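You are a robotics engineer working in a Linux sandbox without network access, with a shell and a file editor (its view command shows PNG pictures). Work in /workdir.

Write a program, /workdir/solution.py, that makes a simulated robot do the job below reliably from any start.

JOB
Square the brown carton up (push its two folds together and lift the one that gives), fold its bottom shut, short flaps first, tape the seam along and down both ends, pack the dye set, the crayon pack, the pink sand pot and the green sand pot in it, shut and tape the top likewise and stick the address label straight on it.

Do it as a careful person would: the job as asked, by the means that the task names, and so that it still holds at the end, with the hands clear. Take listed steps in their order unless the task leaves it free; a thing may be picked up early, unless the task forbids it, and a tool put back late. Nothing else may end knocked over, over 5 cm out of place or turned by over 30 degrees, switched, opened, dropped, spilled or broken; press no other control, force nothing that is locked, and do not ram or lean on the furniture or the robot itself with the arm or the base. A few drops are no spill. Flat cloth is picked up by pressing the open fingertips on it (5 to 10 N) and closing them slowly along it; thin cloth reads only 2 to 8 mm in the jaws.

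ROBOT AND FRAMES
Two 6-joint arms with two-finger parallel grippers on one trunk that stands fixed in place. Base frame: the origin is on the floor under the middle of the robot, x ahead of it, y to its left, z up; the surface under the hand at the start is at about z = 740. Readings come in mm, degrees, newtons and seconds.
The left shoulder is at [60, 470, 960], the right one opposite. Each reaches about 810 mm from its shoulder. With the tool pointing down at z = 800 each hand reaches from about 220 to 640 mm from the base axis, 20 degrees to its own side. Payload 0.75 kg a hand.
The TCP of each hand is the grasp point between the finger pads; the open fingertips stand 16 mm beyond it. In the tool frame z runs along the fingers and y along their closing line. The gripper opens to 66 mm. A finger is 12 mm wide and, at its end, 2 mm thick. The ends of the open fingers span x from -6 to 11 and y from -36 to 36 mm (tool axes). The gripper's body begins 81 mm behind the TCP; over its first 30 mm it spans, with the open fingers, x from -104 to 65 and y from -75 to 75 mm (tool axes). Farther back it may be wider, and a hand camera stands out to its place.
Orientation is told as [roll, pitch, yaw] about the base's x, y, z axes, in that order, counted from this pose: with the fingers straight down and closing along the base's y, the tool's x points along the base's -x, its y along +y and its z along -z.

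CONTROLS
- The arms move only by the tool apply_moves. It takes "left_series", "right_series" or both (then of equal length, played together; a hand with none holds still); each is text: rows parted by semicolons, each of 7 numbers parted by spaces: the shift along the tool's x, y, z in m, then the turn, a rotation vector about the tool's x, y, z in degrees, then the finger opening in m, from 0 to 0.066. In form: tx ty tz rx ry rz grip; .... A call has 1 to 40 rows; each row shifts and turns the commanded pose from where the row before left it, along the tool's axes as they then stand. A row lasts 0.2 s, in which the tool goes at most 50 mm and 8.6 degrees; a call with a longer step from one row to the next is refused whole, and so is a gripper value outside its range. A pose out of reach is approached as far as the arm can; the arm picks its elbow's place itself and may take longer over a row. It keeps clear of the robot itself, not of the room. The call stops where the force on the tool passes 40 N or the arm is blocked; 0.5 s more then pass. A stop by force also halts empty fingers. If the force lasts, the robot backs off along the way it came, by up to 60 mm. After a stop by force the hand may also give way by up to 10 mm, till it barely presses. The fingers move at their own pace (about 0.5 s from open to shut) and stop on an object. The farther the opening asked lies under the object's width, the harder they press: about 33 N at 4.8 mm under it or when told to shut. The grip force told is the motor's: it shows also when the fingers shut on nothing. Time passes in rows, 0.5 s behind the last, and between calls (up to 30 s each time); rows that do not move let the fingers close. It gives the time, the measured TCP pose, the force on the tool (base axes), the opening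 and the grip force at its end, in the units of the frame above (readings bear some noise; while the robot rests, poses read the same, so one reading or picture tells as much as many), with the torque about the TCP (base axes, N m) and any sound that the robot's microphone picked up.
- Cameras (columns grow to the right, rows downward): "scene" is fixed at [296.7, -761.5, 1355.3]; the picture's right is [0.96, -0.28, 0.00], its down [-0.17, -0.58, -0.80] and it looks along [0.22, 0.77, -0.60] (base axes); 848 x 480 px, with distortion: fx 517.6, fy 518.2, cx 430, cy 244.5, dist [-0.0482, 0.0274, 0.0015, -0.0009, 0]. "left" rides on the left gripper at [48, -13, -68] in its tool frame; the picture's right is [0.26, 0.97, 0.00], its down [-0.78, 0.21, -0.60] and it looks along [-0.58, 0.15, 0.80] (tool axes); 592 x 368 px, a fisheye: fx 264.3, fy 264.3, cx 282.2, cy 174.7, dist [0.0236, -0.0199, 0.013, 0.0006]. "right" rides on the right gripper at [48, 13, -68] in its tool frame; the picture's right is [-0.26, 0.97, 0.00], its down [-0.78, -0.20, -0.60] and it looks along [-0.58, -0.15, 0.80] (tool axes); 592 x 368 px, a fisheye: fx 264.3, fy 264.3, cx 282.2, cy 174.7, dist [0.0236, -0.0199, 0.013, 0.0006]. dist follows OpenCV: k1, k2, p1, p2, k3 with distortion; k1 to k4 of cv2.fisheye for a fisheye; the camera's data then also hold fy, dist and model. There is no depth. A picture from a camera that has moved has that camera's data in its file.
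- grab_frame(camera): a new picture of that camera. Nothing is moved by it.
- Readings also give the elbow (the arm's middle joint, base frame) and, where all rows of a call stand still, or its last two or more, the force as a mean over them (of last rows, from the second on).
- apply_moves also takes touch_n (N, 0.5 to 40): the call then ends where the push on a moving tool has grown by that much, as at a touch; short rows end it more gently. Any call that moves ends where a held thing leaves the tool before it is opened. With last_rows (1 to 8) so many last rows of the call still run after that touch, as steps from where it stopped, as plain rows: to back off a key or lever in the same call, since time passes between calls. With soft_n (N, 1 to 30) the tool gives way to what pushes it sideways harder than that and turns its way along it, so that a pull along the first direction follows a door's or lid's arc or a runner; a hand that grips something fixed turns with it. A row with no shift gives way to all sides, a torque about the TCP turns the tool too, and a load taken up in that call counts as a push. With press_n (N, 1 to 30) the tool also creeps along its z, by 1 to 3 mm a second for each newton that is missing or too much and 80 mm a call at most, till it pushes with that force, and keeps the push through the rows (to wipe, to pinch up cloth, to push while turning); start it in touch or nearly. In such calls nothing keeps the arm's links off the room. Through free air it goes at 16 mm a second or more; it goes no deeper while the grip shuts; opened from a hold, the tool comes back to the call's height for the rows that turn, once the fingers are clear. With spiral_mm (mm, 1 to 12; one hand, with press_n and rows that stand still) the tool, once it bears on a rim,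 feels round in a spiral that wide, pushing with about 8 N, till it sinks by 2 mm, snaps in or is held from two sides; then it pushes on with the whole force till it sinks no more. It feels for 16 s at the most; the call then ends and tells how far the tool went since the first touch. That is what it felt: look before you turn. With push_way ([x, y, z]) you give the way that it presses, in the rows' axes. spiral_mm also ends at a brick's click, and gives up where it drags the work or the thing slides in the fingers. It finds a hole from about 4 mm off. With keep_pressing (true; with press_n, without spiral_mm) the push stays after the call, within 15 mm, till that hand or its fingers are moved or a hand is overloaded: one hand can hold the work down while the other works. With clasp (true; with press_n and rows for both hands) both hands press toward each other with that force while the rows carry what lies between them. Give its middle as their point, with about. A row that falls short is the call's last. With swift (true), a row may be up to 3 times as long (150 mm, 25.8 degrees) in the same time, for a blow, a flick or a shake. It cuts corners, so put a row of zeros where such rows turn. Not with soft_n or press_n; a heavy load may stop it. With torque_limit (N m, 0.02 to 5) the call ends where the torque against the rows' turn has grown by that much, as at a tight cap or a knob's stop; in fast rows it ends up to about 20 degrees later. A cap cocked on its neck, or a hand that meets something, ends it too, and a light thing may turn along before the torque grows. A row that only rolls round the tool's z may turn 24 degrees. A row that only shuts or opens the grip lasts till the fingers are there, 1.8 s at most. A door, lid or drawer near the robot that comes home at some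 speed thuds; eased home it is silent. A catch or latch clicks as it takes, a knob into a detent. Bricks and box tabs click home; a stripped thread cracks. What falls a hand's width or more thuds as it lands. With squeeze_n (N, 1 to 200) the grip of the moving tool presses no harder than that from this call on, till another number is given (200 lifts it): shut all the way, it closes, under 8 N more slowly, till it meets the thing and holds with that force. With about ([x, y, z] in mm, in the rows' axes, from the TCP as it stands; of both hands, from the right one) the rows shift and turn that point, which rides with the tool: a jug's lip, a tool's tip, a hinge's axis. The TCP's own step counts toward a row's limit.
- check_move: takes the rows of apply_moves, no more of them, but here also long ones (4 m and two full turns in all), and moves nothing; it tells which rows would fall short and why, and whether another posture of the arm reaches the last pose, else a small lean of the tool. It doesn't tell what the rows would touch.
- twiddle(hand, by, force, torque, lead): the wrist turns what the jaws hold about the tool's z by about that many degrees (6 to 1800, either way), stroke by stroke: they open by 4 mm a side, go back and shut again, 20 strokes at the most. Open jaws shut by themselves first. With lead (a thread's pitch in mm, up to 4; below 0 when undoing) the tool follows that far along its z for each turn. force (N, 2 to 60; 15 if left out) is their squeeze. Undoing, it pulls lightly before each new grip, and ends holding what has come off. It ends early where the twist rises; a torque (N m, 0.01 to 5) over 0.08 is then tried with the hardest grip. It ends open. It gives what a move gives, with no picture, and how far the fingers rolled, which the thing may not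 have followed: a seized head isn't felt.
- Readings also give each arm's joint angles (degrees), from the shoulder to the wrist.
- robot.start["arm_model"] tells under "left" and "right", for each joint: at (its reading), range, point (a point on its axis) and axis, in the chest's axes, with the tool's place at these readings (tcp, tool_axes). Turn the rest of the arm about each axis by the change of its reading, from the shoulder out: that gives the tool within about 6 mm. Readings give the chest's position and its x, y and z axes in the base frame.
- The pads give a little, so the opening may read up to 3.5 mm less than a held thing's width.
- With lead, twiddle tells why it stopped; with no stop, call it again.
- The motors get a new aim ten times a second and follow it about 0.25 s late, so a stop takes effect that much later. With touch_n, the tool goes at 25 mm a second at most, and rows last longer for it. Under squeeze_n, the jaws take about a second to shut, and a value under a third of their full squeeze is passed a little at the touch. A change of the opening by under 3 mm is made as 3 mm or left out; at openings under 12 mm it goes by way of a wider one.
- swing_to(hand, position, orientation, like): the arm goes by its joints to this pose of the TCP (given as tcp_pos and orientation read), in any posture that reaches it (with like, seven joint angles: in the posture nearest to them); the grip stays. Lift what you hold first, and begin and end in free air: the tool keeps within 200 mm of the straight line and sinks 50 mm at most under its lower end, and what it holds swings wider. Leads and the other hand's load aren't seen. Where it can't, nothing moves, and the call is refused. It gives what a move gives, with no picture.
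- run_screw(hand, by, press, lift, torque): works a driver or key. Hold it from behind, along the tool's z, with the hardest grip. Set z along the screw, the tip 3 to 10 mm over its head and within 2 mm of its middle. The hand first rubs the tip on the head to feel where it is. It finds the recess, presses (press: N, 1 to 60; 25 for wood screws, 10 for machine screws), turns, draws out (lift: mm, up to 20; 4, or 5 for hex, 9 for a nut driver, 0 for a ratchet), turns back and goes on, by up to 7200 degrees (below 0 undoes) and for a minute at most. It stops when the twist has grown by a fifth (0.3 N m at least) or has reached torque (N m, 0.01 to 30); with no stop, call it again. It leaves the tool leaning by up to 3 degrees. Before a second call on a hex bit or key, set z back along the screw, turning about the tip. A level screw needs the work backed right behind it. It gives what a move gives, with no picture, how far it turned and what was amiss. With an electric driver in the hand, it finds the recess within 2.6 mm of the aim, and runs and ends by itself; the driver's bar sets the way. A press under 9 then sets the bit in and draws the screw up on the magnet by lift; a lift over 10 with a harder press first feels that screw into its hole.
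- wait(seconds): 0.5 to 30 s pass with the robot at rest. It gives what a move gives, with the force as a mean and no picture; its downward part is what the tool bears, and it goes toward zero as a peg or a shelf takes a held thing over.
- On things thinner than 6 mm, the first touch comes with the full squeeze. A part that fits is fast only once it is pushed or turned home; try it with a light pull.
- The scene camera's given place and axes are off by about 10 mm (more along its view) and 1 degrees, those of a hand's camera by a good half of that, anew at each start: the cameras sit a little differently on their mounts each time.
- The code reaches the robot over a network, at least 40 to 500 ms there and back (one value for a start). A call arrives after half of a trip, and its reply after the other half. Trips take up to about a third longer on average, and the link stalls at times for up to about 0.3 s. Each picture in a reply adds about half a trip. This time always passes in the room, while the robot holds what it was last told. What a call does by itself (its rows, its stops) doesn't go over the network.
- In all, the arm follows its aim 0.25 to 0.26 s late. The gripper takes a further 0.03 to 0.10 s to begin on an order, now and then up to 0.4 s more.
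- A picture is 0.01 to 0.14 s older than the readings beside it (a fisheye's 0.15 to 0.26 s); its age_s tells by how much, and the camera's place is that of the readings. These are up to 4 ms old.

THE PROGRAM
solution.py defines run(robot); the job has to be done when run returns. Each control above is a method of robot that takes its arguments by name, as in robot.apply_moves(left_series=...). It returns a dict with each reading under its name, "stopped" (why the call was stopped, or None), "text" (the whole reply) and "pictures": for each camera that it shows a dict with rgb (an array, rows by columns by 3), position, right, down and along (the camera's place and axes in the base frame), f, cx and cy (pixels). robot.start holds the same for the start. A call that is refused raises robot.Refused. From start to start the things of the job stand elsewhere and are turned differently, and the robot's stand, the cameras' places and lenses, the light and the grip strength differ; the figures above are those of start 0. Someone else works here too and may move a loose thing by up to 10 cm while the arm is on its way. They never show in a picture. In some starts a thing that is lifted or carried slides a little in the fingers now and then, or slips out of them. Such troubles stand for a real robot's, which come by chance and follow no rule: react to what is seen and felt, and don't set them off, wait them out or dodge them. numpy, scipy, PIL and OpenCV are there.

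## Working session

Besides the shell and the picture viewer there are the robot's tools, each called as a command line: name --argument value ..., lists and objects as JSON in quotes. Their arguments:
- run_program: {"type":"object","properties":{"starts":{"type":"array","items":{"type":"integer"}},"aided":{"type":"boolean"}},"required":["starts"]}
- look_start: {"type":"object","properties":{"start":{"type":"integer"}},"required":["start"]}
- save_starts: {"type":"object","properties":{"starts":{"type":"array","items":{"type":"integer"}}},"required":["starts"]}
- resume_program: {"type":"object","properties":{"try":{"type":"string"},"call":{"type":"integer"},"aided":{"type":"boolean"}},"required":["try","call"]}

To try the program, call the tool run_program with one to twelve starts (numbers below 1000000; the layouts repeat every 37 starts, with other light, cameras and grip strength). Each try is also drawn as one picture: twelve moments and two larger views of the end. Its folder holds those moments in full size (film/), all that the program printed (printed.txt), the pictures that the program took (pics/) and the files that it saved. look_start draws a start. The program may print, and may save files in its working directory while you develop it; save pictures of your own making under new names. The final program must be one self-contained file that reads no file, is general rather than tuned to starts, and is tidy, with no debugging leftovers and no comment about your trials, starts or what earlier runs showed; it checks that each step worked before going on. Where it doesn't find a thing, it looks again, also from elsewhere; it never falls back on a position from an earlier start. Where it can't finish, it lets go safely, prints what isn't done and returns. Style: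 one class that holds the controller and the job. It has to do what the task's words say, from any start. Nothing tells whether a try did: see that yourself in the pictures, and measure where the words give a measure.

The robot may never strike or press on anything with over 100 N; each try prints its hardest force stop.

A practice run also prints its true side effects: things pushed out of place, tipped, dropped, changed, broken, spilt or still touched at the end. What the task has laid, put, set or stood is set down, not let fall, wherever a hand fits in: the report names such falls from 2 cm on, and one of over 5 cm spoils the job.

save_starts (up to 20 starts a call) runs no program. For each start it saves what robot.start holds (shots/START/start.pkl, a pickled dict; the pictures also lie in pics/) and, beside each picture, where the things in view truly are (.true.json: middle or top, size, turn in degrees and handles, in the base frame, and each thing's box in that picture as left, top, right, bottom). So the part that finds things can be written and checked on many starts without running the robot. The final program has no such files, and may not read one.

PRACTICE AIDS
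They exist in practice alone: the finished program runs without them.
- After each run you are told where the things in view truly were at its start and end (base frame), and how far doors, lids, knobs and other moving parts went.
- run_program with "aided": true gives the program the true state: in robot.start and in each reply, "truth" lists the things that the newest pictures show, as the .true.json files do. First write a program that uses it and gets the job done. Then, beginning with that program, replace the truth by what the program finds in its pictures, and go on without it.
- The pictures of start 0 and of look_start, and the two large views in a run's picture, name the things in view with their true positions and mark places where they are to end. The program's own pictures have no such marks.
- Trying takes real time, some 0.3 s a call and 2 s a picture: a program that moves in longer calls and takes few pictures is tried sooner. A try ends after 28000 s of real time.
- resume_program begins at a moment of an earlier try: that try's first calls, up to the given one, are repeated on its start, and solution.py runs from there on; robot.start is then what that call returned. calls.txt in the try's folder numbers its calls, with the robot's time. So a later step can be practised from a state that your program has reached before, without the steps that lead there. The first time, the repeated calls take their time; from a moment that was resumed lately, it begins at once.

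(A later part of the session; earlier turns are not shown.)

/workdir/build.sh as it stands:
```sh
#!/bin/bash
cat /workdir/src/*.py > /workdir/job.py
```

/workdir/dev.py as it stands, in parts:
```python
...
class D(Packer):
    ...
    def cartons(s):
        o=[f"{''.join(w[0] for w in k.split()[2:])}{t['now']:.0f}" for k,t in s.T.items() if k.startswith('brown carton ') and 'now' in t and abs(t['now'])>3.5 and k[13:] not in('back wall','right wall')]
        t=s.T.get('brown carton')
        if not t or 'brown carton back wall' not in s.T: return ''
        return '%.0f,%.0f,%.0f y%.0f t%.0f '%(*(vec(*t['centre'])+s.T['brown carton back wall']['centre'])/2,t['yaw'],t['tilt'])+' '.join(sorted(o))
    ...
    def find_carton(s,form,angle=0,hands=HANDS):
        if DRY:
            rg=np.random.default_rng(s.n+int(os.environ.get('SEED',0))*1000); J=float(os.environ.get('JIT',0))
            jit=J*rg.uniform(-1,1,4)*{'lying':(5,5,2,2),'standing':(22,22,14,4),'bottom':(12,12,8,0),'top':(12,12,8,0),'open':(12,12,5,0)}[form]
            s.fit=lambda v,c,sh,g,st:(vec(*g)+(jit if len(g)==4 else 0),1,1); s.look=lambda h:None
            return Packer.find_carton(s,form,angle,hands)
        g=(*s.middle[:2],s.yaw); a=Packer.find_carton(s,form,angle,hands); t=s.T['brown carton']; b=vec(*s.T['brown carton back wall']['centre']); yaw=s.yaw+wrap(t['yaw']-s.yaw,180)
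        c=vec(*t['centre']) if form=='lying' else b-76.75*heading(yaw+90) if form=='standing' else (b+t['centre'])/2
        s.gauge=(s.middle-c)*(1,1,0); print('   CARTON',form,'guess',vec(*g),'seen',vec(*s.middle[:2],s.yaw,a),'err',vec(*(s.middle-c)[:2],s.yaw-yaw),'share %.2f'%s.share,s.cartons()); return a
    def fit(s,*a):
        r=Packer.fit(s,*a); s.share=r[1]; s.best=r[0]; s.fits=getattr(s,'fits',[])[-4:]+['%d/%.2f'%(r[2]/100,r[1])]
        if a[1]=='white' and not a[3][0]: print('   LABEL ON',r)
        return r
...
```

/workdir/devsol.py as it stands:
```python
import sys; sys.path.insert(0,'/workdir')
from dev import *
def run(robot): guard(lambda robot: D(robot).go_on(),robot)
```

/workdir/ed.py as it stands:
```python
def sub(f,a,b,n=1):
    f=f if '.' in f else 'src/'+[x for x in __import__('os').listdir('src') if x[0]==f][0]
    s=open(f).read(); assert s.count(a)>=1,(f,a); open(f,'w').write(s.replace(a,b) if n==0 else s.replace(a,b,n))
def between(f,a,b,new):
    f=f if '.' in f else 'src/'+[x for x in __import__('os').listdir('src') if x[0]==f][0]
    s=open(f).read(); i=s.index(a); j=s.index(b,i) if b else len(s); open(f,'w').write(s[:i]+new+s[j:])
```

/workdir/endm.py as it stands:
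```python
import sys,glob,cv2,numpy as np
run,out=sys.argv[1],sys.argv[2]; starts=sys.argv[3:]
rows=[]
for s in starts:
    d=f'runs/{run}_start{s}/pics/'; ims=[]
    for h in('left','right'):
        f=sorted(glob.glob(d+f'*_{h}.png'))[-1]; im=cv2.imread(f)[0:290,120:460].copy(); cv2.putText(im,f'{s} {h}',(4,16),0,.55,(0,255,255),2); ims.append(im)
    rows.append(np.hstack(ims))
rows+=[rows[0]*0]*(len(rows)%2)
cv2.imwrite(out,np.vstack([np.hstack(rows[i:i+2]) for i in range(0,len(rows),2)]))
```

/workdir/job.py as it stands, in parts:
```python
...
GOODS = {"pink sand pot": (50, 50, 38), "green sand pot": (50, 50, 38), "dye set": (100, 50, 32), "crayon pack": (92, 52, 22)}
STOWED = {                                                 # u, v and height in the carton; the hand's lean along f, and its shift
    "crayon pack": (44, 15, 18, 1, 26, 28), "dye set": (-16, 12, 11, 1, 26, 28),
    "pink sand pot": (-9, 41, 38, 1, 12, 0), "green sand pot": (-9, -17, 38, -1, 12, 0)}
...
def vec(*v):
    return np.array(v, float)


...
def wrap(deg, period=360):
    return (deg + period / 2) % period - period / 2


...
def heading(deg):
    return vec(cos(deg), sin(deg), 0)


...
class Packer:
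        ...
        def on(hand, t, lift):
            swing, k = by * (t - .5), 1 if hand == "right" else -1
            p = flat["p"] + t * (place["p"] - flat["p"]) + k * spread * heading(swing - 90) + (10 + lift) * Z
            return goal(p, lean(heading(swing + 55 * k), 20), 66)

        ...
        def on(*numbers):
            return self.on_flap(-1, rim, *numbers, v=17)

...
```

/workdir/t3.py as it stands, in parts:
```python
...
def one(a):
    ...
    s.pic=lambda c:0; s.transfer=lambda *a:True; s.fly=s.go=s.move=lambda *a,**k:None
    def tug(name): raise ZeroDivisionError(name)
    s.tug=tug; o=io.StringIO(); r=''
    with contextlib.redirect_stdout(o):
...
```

View /workdir/v/e1.png

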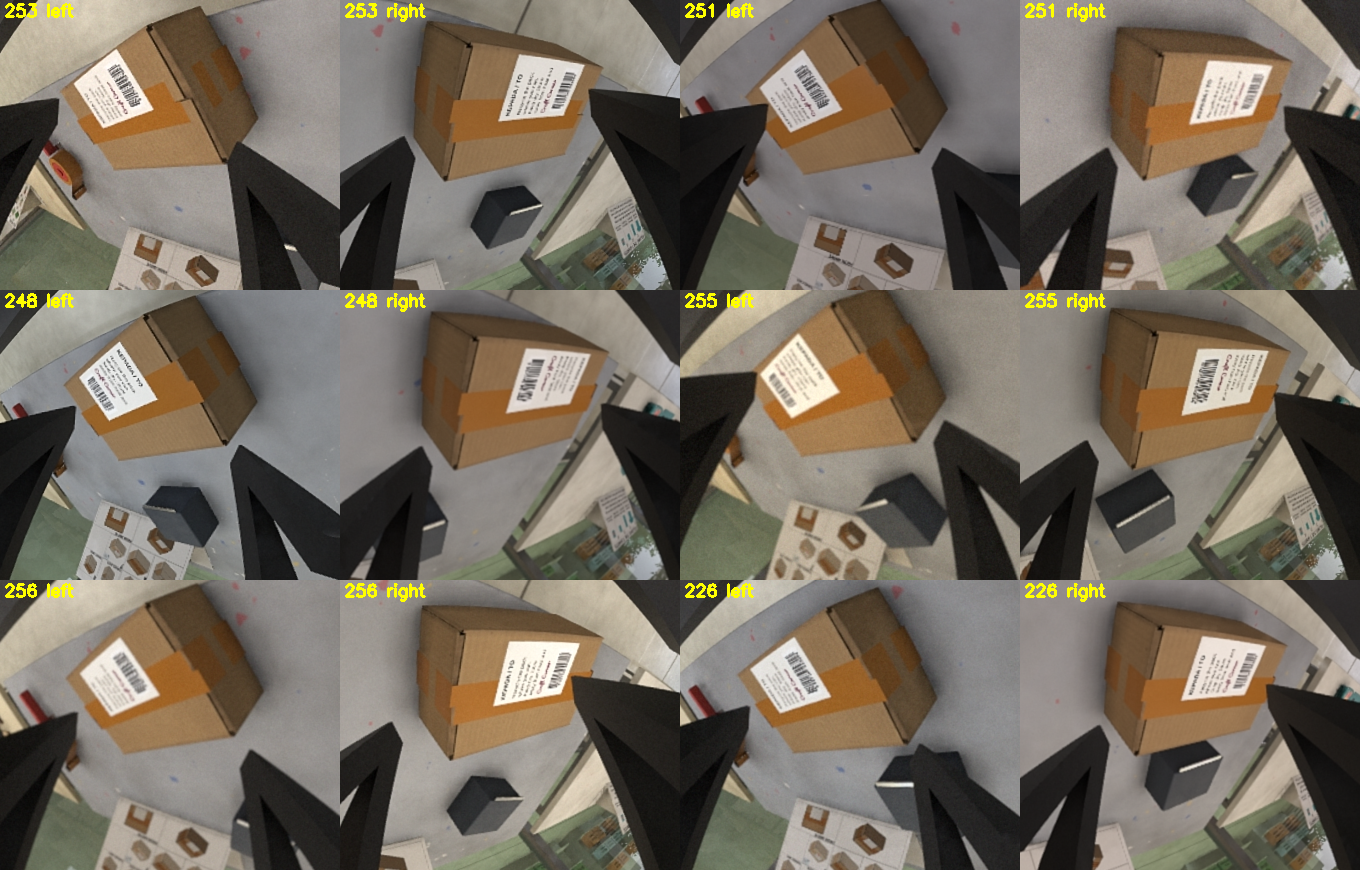

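View /workdir/v/e2.png

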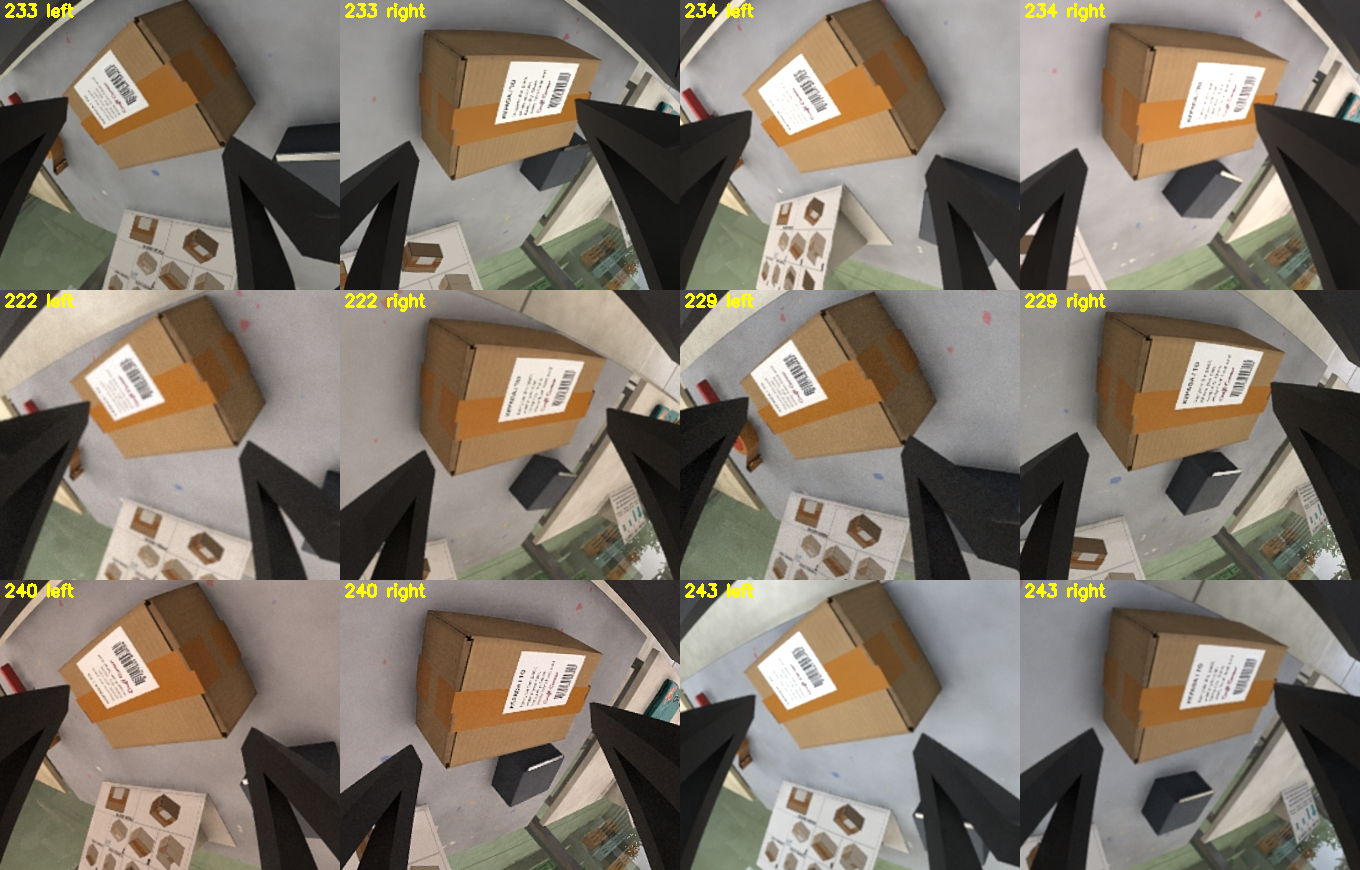

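```bash
cd /workdir && for s in 253 251 248 255 256 226 233 234 222 229 240 243; do echo -n "$s: "; ls runs/091_start$s/pics/*.png | sed 's/.*\///; s/.png//; s/_left/L/; s/_right/R/; s/_scene/S/' | tail -n +20 | tr '\n' ' '; echo; done
```

```text
253: 040L 052L 055L 059L 063L 068L 073L 085L 090L 101L 104L 109L 120L 121R 130L 131R 141L 142R 160L 161R 173L 174R 244L 245R 252L 253R 261R 269L 304L 305R 315L 316R 323R 330L 362L 363R 377L 378R 381L 386L 395L 399L 409L 413L 422L 427L 441L 442R 491L 492R 499L 500R 508R 516L 546L 547R 556L 557R 565R 572L 599R 602R 605R 608R 620R 623R 626R 629R 633R 636L 637R 645L 662R 665R 685L 686R 
251: 040L 045L 057L 062L 074L 079L 090L 093L 097L 100L 104L 108L 119L 124L 135L 136R 145L 146R 166L 167R 179L 180R 250L 251R 258L 259R 267R 275L 306L 307R 317L 318R 325R 333L 363L 364R 379L 380R 383L 387L 397L 401L 410L 414L 424L 428L 444L 445R 494L 495R 502L 503R 511R 518L 547L 548R 558L 559R 566R 573L 601R 604L 605R 608L 635L 636R 
248: 040L 045L 057R 062R 074L 079L 090L 095L 106L 107R 117L 118R 127L 128R 148L 149R 161L 162R 230L 231R 238L 239R 247R 255L 291L 292R 303L 304R 311R 319L 351L 352R 368L 369R 372L 376L 385L 394L 397L 400L 403L 406L 407R 411L 415L 424L 428L 438L 442L 457L 458R 506L 507R 514L 515R 523R 530L 559L 560R 570L 571R 578R 585L 615R 618L 619R 628R 644L 647L 671L 672R 
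255: 040L 045L 057L 062L 074L 079L 090L 095L 106L 107R 117L 118R 128L 129R 148L 149R 161L 162R 230L 231R 239L 240R 248R 256L 289L 290R 300L 301R 308R 316L 351L 352R 366L 367R 370L 374L 383L 388L 397L 400L 403L 406L 409L 410R 414L 418L 427L 431L 441L 445L 460L 461R 509L 510R 517L 518R 526R 533L 564L 565R 575L 576R 583R 590L 621R 624L 625R 634R 649L 652L 675L 676R 
256: 039L 044L 055L 060L 072R 077R 088L 093L 104L 105R 114L 115R 134L 135R 147L 148R 216L 217R 225L 226R 232R 240L 271L 272R 282L 283R 290R 298L 328L 329R 343L 344R 347L 351L 361L 365L 375L 379L 388L 392L 407L 408R 457L 458R 465L 466R 473R 481L 511L 512R 521L 523R 530R 537L 567R 570L 571R 574L 604L 605R 
226: 040L 045L 057L 062L 074L 079L 090L 091R 101L 102R 112L 113R 123L 124R 134L 135R 154L 155R 167L 168R 235L 236R 244L 245R 252R 260L 292L 293R 303L 304R 312R 319L 352L 353R 368L 369R 372L 377L 386L 394L 397L 401L 404L 407L 408R 411L 415L 424L 429L 438L 442L 453L 457L 473L 474R 522L 523R 530L 531R 537R 545L 576R 579R 582R 585R 589L 590R 600L 601R 610R 617L 646R 649L 650R 659L 675R 678R 702L 703R 
233: 039L 044L 056L 061L 073L 078L 089R 093R 097R 101R 113L 117L 128L 129R 138L 139R 158L 159R 171L 172R 239L 240R 248L 249R 255R 263L 297L 298R 308L 309R 317R 324L 357L 358R 378L 379R 382L 387L 396L 400L 410L 414L 423L 427L 442L 443R 491L 492R 500L 501R 507R 516L 545L 546R 556L 557R 564R 572L 601R 604L 605R 608L 637L 638R 
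234: 040L 045L 057L 062L 074L 079L 090R 093R 098R 109R 112R 115R 119R 122R 129R 133R 136R 139R 143R 147R 151R 162L 166L 176L 177R 187L 188R 206L 207R 218L 219R 287L 288R 294R 302L 333L 334R 344L 345R 351R 359L 374L 375R 381R 389L 427L 428R 441L 442R 446L 450L 459L 463L 473L 477L 486L 490L 506L 507R 555L 556R 563L 564R 571R 578L 609L 610R 620L 621R 627R 634L 664R 667L 668R 671L 699L 700R 
222: 039L 044L 056L 066L 069L 073L 076L 080L 084L 096L 101L 112L 113R 122L 123R 133L 134R 152L 153R 165L 166R 234L 235R 242L 243R 251R 259L 290L 291R 301L 302R 310R 317L 348L 349R 364L 365R 368L 373L 382L 386L 396L 400L 409L 413L 428L 429R 478L 479R 485R 492L 523L 524R 534L 535R 542R 550L 580R 583L 584R 587L 616L 617R 
229: 042L 047L 060L 065L 076L 077R 088L 089R 111L 112R 124L 125R 194L 195R 203L 204R 211R 220L 252L 253R 264L 265R 274R 282L 315L 316R 330L 331R 334L 338L 348L 352L 362L 366L 376L 380L 395L 396R 444L 445R 453L 454R 461R 468L 501L 502R 511L 512R 520R 527L 558R 561L 562R 565L 594L 595R 
240: 039L 044L 056L 061L 072L 077L 089L 093L 105L 106R 116L 117R 126L 127R 146L 147R 159L 160R 231L 232R 240L 241R 248R 256L 286L 287R 297L 298R 307R 314L 347L 348R 363L 364R 367L 372L 381L 385L 395L 399L 409L 413L 427L 428R 477L 478R 501L 502R 509L 510R 517R 525L 555L 556R 565L 566R 574R 581L 609R 612L 613R 621L 637R 640R 662L 663R 
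243: 039L 044L 056L 066L 070L 074L 077L 081L 086L 097L 101L 105L 108L 112L 116L 127L 132L 143L 147L 157L 158R 168L 169R 178L 179R 200L 201R 212L 213R 280L 281R 288L 289R 297R 305L 336L 337R 347L 348R 355R 363L 396L 397R 411L 412R 415L 419L 429L 433L 443L 447L 456L 460L 475L 476R 524L 525R 532R 540L 569L 570R 580L 581R 588R 595L 625R 628L 629R 632L 662L 663R 
```

```bash
cd /workdir && cat > mm.py <<'E'
import sys,cv2,numpy as np
run,out,cols=sys.argv[1],sys.argv[2],int(sys.argv[3]); I=[]
for a in sys.argv[4:]:
    s,n=a.split(':'); h={'L':'left','R':'right'}[n[-1]]
    im=cv2.imread(f'runs/{run}_start{s}/pics/{n[:-1]}_{h}.png')[0:290,120:460].copy(); cv2.putText(im,a,(4,16),0,.55,(0,255,255),2); I.append(im)
I+=[I[0]*0]*(-len(I)%cols)
cv2.imwrite(out,np.vstack([np.hstack(I[i:i+cols]) for i in range(0,len(I),cols)]))
E
python3 mm.py 091 v/p.png 4 253:441L 251:444L 248:457L 255:460L 256:407L 226:473L 233:442L 234:506L 222:428L 229:395L 240:427L 243:475L
python3 mm.py 091 v/b.png 4 253:362L 251:363L 248:351L 255:351L 256:328L 226:352L 233:357L 234:427L 222:348L 229:315L 240:347L 243:396L
```

```text
(no output)
```

View /workdir/v/p.png

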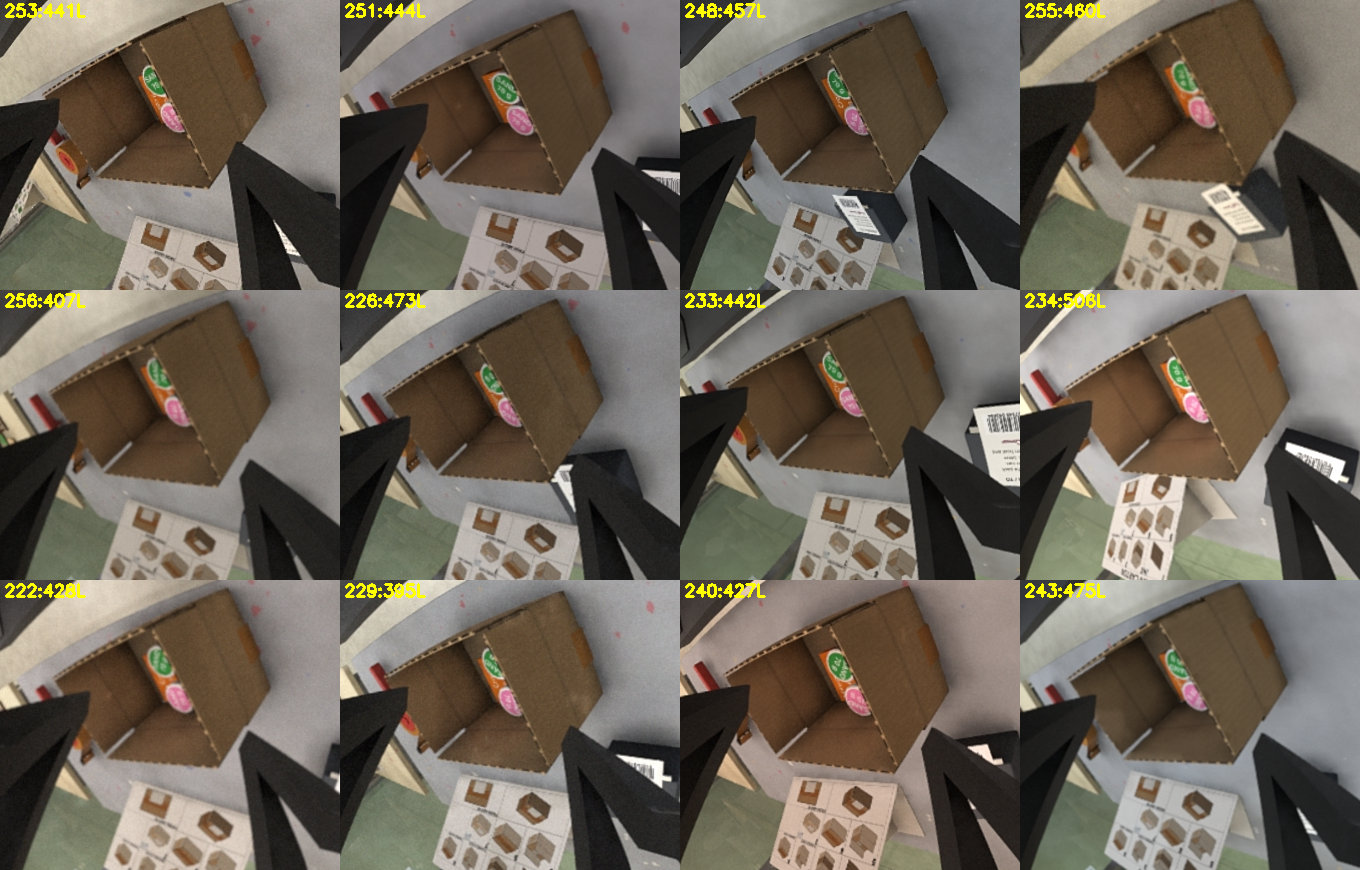

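View /workdir/v/b.png

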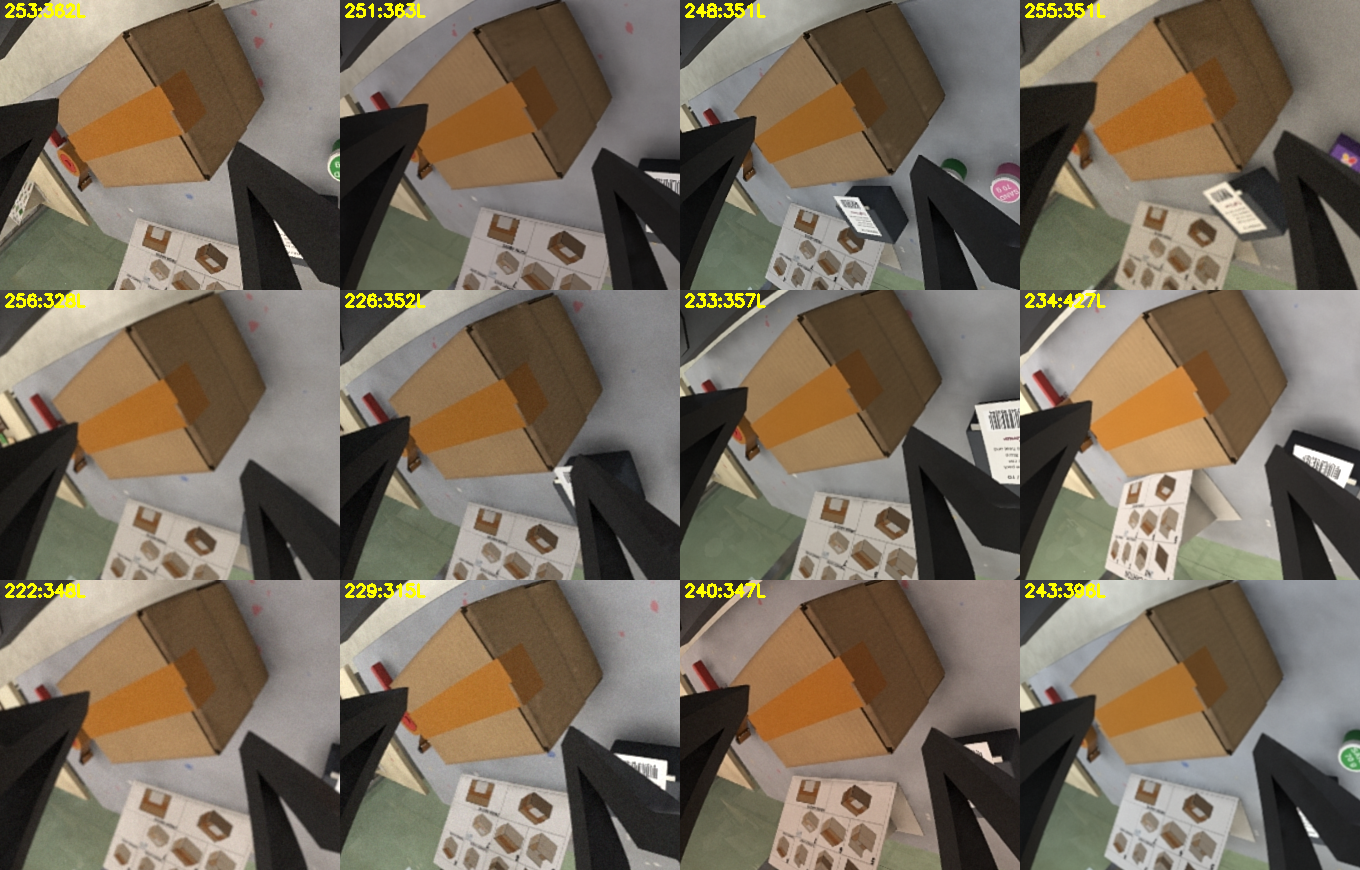

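```bash
cd /workdir && python3 mm.py 091 v/p.png 4 253:442R 251:445R 248:458R 255:461R 256:408R 226:474R 233:443R 234:507R 222:429R 229:396R 240:428R 243:476R
```

```text
(no output)
```

View /workdir/v/p.png

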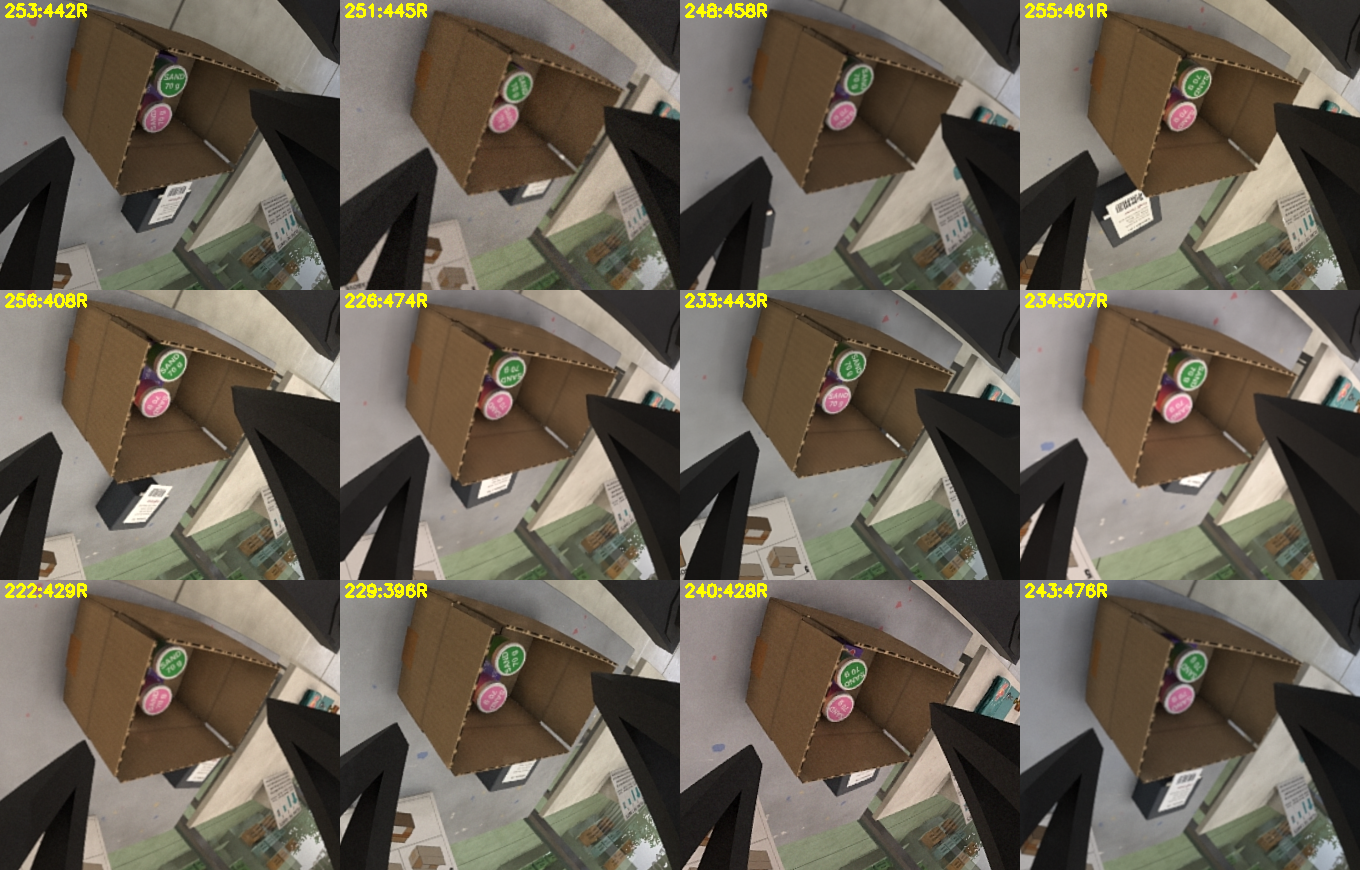

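```bash
cd /workdir
python3 mm.py 091 v/p.png 4 240:427L 240:428R 240:477L 240:478R 240:501L 240:502R 243:524L 243:525R; awk '$1>=425 && $1<=470' runs/091_start240/calls.txt | tr '\n' ';'; echo; grep -h "LABEL ON" runs/08[79]_*/log.txt | cut -c1-80; grep -h "TROUBLE" runs/08[79]_*/log.txt | sed 's/TROUBLE [0-9]* //' | cut -c1-130 | sort | uniq -c | sort -rn
```

```text
425 881.8 s grab_frame;426 881.9 s grab_frame;427 882.8 s apply_moves;428 885.4 s apply_moves;429 886.8 s apply_moves;430 888.0 s apply_moves;431 888.9 s apply_moves;432 889.7 s apply_moves;433 892.3 s apply_moves;434 893.5 s apply_moves;435 897.4 s apply_moves;436 900.4 s apply_moves;437 901.6 s apply_moves;438 902.6 s apply_moves;439 904.4 s apply_moves;440 907.2 s apply_moves;441 909.0 s apply_moves;442 909.7 s apply_moves;443 916.3 s wait;444 918.5 s apply_moves;445 920.1 s apply_moves;446 921.0 s apply_moves;447 924.0 s apply_moves;448 924.1 s grab_frame;449 924.2 s grab_frame;450 925.1 s apply_moves;451 929.1 s apply_moves;452 931.2 s apply_moves;453 934.5 s apply_moves;454 935.5 s apply_moves;455 939.9 s apply_moves;456 940.0 s grab_frame;457 940.1 s grab_frame;458 941.0 s apply_moves;459 943.4 s apply_moves;460 944.4 s apply_moves;461 946.8 s apply_moves;462 947.5 s apply_moves;463 951.1 s apply_moves;464 951.2 s grab_frame;465 956.1 s apply_moves;466 957.5 s apply_moves;467 958.7 s apply_moves;468 960.7 s apply_moves;469 967.4 s apply_moves;470 973.6 s apply_moves;
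   LABEL ON (array([ 77. , 167.5,  62.2]), np.float32(-0.9190452), np.float32(-3
   LABEL ON (array([ -2., -31.,   1.]), np.float32(0.81209356), np.float32(5785.
   LABEL ON (array([ -4. , -37. ,   1.5]), np.float32(0.83970606), np.float32(62
   LABEL ON (array([ -2., -35.,   0.]), np.float32(0.8126903), np.float32(5833.7
   LABEL ON (array([  2.5, -36. ,   0. ]), np.float32(0.87832797), np.float32(70
   LABEL ON (array([  0., -37.,  -1.]), np.float32(0.787746), np.float32(5748.23
   LABEL ON (array([-77. , 240.5,  20.2]), np.float32(-0.4232436), np.float32(-1
   LABEL ON (array([ -3.5, -37. ,  -0.2]), np.float32(0.9169556), np.float32(697
   LABEL ON (array([ -3.5, -34. ,   0.8]), np.float32(0.79050815), np.float32(64
   LABEL ON (array([ -0.5, -36. ,  -1. ]), np.float32(0.8064601), np.float32(643
   LABEL ON (array([ -4. , -34. ,   0.5]), np.float32(0.82281864), np.float32(57
   LABEL ON (array([  5.5, -33. ,   0.5]), np.float32(0.872721), np.float32(6253
   LABEL ON (array([ -2.5, -33. ,  -0.2]), np.float32(0.8124126), np.float32(621
   LABEL ON (array([ -3., -35.,   0.]), np.float32(0.8361438), np.float32(6719.6
   LABEL ON (array([  0.5, -33. ,  -0.5]), np.float32(0.8199239), np.float32(584
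   LABEL ON (array([ -2. , -35. ,  -0.8]), np.float32(0.7816326), np.float32(579
   LABEL ON (array([  0. , -37. ,  -0.5]), np.float32(0.8429716), np.float32(648
   LABEL ON (array([  1., -37.,   0.]), np.float32(0.87585086), np.float32(6429.
   LABEL ON (array([  0., -31.,  -1.]), np.float32(0.79200816), np.float32(5795.
   LABEL ON (array([  1.5, -34. ,  -0.2]), np.float32(0.8977122), np.float32(664
   LABEL ON (array([  4. , -39. ,   0.8]), np.float32(0.83115774), np.float32(63
   LABEL ON (array([  6.5, -41.5,  -0.8]), np.float32(0.87705237), np.float32(64
   LABEL ON (array([ -3. , -33. ,   0.5]), np.float32(0.827966), np.float32(6067
      2 the carton isn't where and as it should be ['find_carton:110', 'find_carton:760']
      2 a long flap isn't in the fingers ['fold_shorts:972', 'pinch:872']
      1 the walls don't come square ['lock_square:912']
      1 the tape gun has slid in the fingers ['sight_gun:131', 'sight_gun:1074']
      1 the tape doesn't take ['tape_half:1148', 'dab:1124']
      1 the pink sand pot sits badly in the fingers ['check_grip:136', 'check_grip:1290']
      1 the left hand can't reach [652. 176. 878.] ['route:373', 'arc:350']
      1 the fingers don't get round the crayon pack ['carry:1308']
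      1 the dye set sits badly in the fingers ['check_grip:136', 'check_grip:1282']
      1 the carton isn't where and as it should be ['find_carton:110', 'find_carton:761']
      1 stopped in row 7 (left hand): the held thing left the tool; the commanded pose is now the measured o ['carry:1311']
      1 stopped in row 6 (right hand): the held thing left the tool; the commanded pose is now the measured  ['lay_strip:1208', 'tape_half
      1 stopped in row 6 (right hand): the held thing left the tool; the commanded pose is now the measured  ['lay_strip:1207', 'take_gun:
      1 stopped in row 6 (right hand): the held thing left the tool; the commanded pose is now the measured  ['lay_strip:1205', 'take_gun:
      1 stopped in row 6 (left hand): the held thing left the tool; the commanded pose is now the measured o ['carry:1311']
      1 stopped in row 6 (left hand): the held thing left the tool; the commanded pose is now the measured o ['carry:1303']
      1 stopped in row 4 (right hand): the force on the tool passed its limit at 40 N (the readings are from ['open_up:1589', 'drag:796']
      1 stopped in row 3 (right hand): the force on the tool passed its limit at 41 N (the readings are from ['open_up:1589', 'drag:796']
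      1 stopped in row 2 (left hand): the held thing left the tool; the commanded pose is now the measured o ['carry:1313', 'bring:1295']
      1 stopped in row 2 (left hand): the force on the tool passed its limit at 40 N (the readings are from  ['stick_label:1446', 'take_la
      1 stopped in row 18 (right hand): the held thing left the tool; the commanded pose is now the measured ['put_gun:1083']
      1 stopped in row 12 (right hand): the held thing left the tool; the commanded pose is now the measured ['lay_strip:1208', 'tape_half
      1 right hand out of reach, approached as far as the arm can ['open_up:1599', 'stand_up:858']
      1 not in the fingers ['carry:1312', 'check_grip:135']
      1 not in the fingers ['carry:1304', 'check_grip:135']
      1 no hand gets at the dye set ['park:90', 'park:1339']
      1 a short flap doesn't fold ['fold_shorts:975', 'fold_short:924']
```

View /workdir/v/p.png

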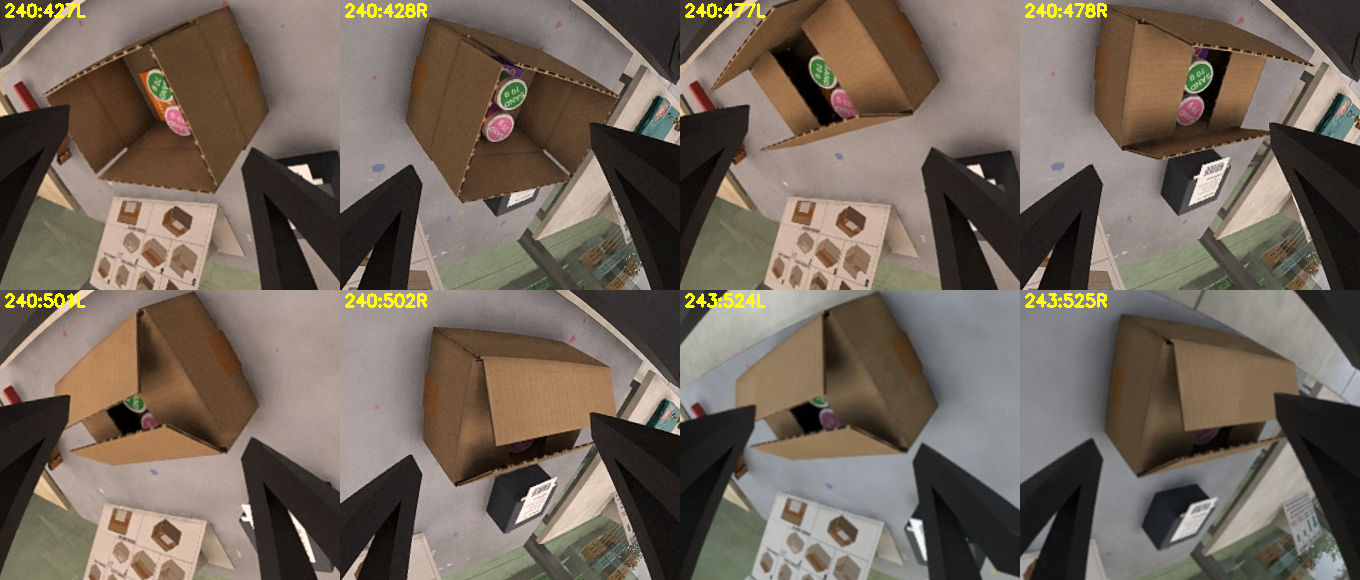

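```bash
cd /workdir && export OMP_NUM_THREADS=1 && python3 - <<'E'
from ed import *
sub('a','''"crayon pack": (44, 15, 18, 1, 26, 28), "dye set": (-16, 12, 11, 1, 26, 28),''','''"dye set": (-18, 12, 11, 1, 26, 28), "crayon pack": (45, 15, 18, 1, 26, 28),''')
E
bash build.sh && time python3 t3.py "range(37)" "range(4)"; grep -h "STEP 5" runs/089_start3[0256]/log.txt; ./lg2 089_start30 370 385 150
```

```text
(12, 3) ZeroDivisionError('crayon pack') TROUBLE 0 no hand gets at the crayon pack ['park:90', 'park: 3
(26, 1) ZeroDivisionError('green sand pot') TROUBLE 0 no hand gets at the green sand pot ['park:90', 'pa 2
[ 0  0 10 55 58 25]
STEP 5 packing call 329 wall 1748 cpu 22
STEP 5 packing call 331 wall 1567 cpu 24
STEP 5 packing call 295 wall 1671 cpu 22
STEP 5 packing call 299 wall 1539 cpu 21
[370|894] bring:1295 l 411,36,942 e -1,-4,-1 g49 F10  
[371|897] bring:1296 l 412,39,796 e 0,-1,0 g49 F2  
[372|899] set_down:448 l 414,37,770 e 2,-3,4 g49 F6  
[373|900] transfer:1326 l 414,37,770 e 2,-3,4 g62 F6  
[374|903] transfer:1327 l 412,38,945 e 1,-2,2 g62 F4  
[375|904] hover:736 l 413,39,954 e 1,-1,4 g62 F4 r 403,-331,1000 e 3,-1,0 g66 F1  
[376|908] hover:736 l 547,168,823 e 2,0,-1 g66 F2 r 403,-331,1000 e 3,-1,0 g66 F1  
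   SEEN pink sand pot [546. 178. -20.] err [5. 1. 0.] 0.49
[378|911] carry:1307 l 546,177,759 e 0,-1,-0 g66 F3  
[379|913] carry:1310 l 547,178,758 e 1,-0,-1 g48 F5  
[380|916] carry:1311 l 545,176,818 e -1,-2,-1 g48 F6  
   GRIP pink sand pot [0.8] 0.21
[382|918] bring:1295 l 546,177,943 e 0,-1,-0 g48 F4  
[383|921] bring:1295 l 409,30,941 e -5,-3,-2 g48 F12  
[384|923] bring:1296 l 412,31,826 e -2,-2,-1 g48 F2  
[385|925] set_down:448 l 412,31,795 e -1,-3,-2 g48 F3  
real	5m30.440s
user	10m50.569s
sys	0m0.311s
```

```bash
cd /workdir && export OMP_NUM_THREADS=1 && python3 - <<'E'
s=open('dev.py').read()
s=s.replace("""s.cartons()); return a
    def fit""","""s.cartons())
        if form=='open': print('   GOODS',*[f"{k} {(vec(*g['centre'])-c)@heading(s.yaw):.0f},{(vec(*g['centre'])-c)@s.f:.0f},{g['centre'][2]-740:.0f} y{wrap(g['yaw']-s.yaw-90,180):.0f} t{g.get('tilt',0):.0f};" for k,g in s.T.items() if k.startswith(('sand pot','dye set','crayon pack')) and 'yaw' in g])
        return a
    def fit""")
open('dev.py','w').write(s)
s=open('t3.py').read()
s=s.replace("""    def tug(name): raise ZeroDivisionError(name)
    s.tug=tug;""","""    L=[]
    def slide(hands,on): L.append(on(hands[0],1,0)['p']-on(hands[0],0,0)['p'])
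    def search(h,n): s.things[n]={**s.things[n],'p':s.things[n]['p']+L[-1]}; sys.stderr.write(f'{a} TUG {h} {n} {L[-1]}\\n')
    s.slide,s.search=slide,search;""")
open('t3.py','w').write(s)
E
grep -n "GOODS'," dev.py | cut -c1-80; python3 t3.py "[12,26]" "[1,3]"; DRY=1 JIT=1 python3 plan.py 6 1 10 13 24 2>&1 | sed 's/GUN LOW [0-9]*@[a-z_]*; //g'
```

```text
113:        if form=='open': print('   GOODS',*[f"{k} {(vec(*g['centre'])-c)@hea
[0 0 0 2 0 2]
1 PLACE [ 407.5 -224.   -93. ] -> [ 440. -120.  -90.] STATION [380. -10.   0.] 30 -30 parks 4 14s HN 0@sweep
10 PLACE [ 340. -296.  -89.] -> [ 380. -180.  -83.] STATION [350. -50.   0.] 50 -50 parks 4 14s HN 0@sweep; left DECK@carry; left DECK@lift_carton; right DECK@stand_up; right SINGULAR@slide
13 PLACE [ 336. -164.  -91.] -> [ 400. -160.  -90.] STATION [350. -50.   0.] 50 80 parks 3 13s HN 0@sweep; right DECK@stand_up
24 PLACE [ 353. -313.  -97.] -> [ 400. -180.  -83.] STATION [350. -50.   0.] 50 -50 parks 3 13s HN 0@sweep; right DECK@stand_up(12, 3) TUG right crayon pack [-35.  -60.6   0. ]
(26, 1) TUG right green sand pot [-60.6  35.    0. ]
```

```bash
cd /workdir && cp job.py final_091_plus_order.py && cp runs/091_start253/solution.py final_091.py && cp devsol.py solution.py && cp -r src src_092
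```

```text
(no output)
```

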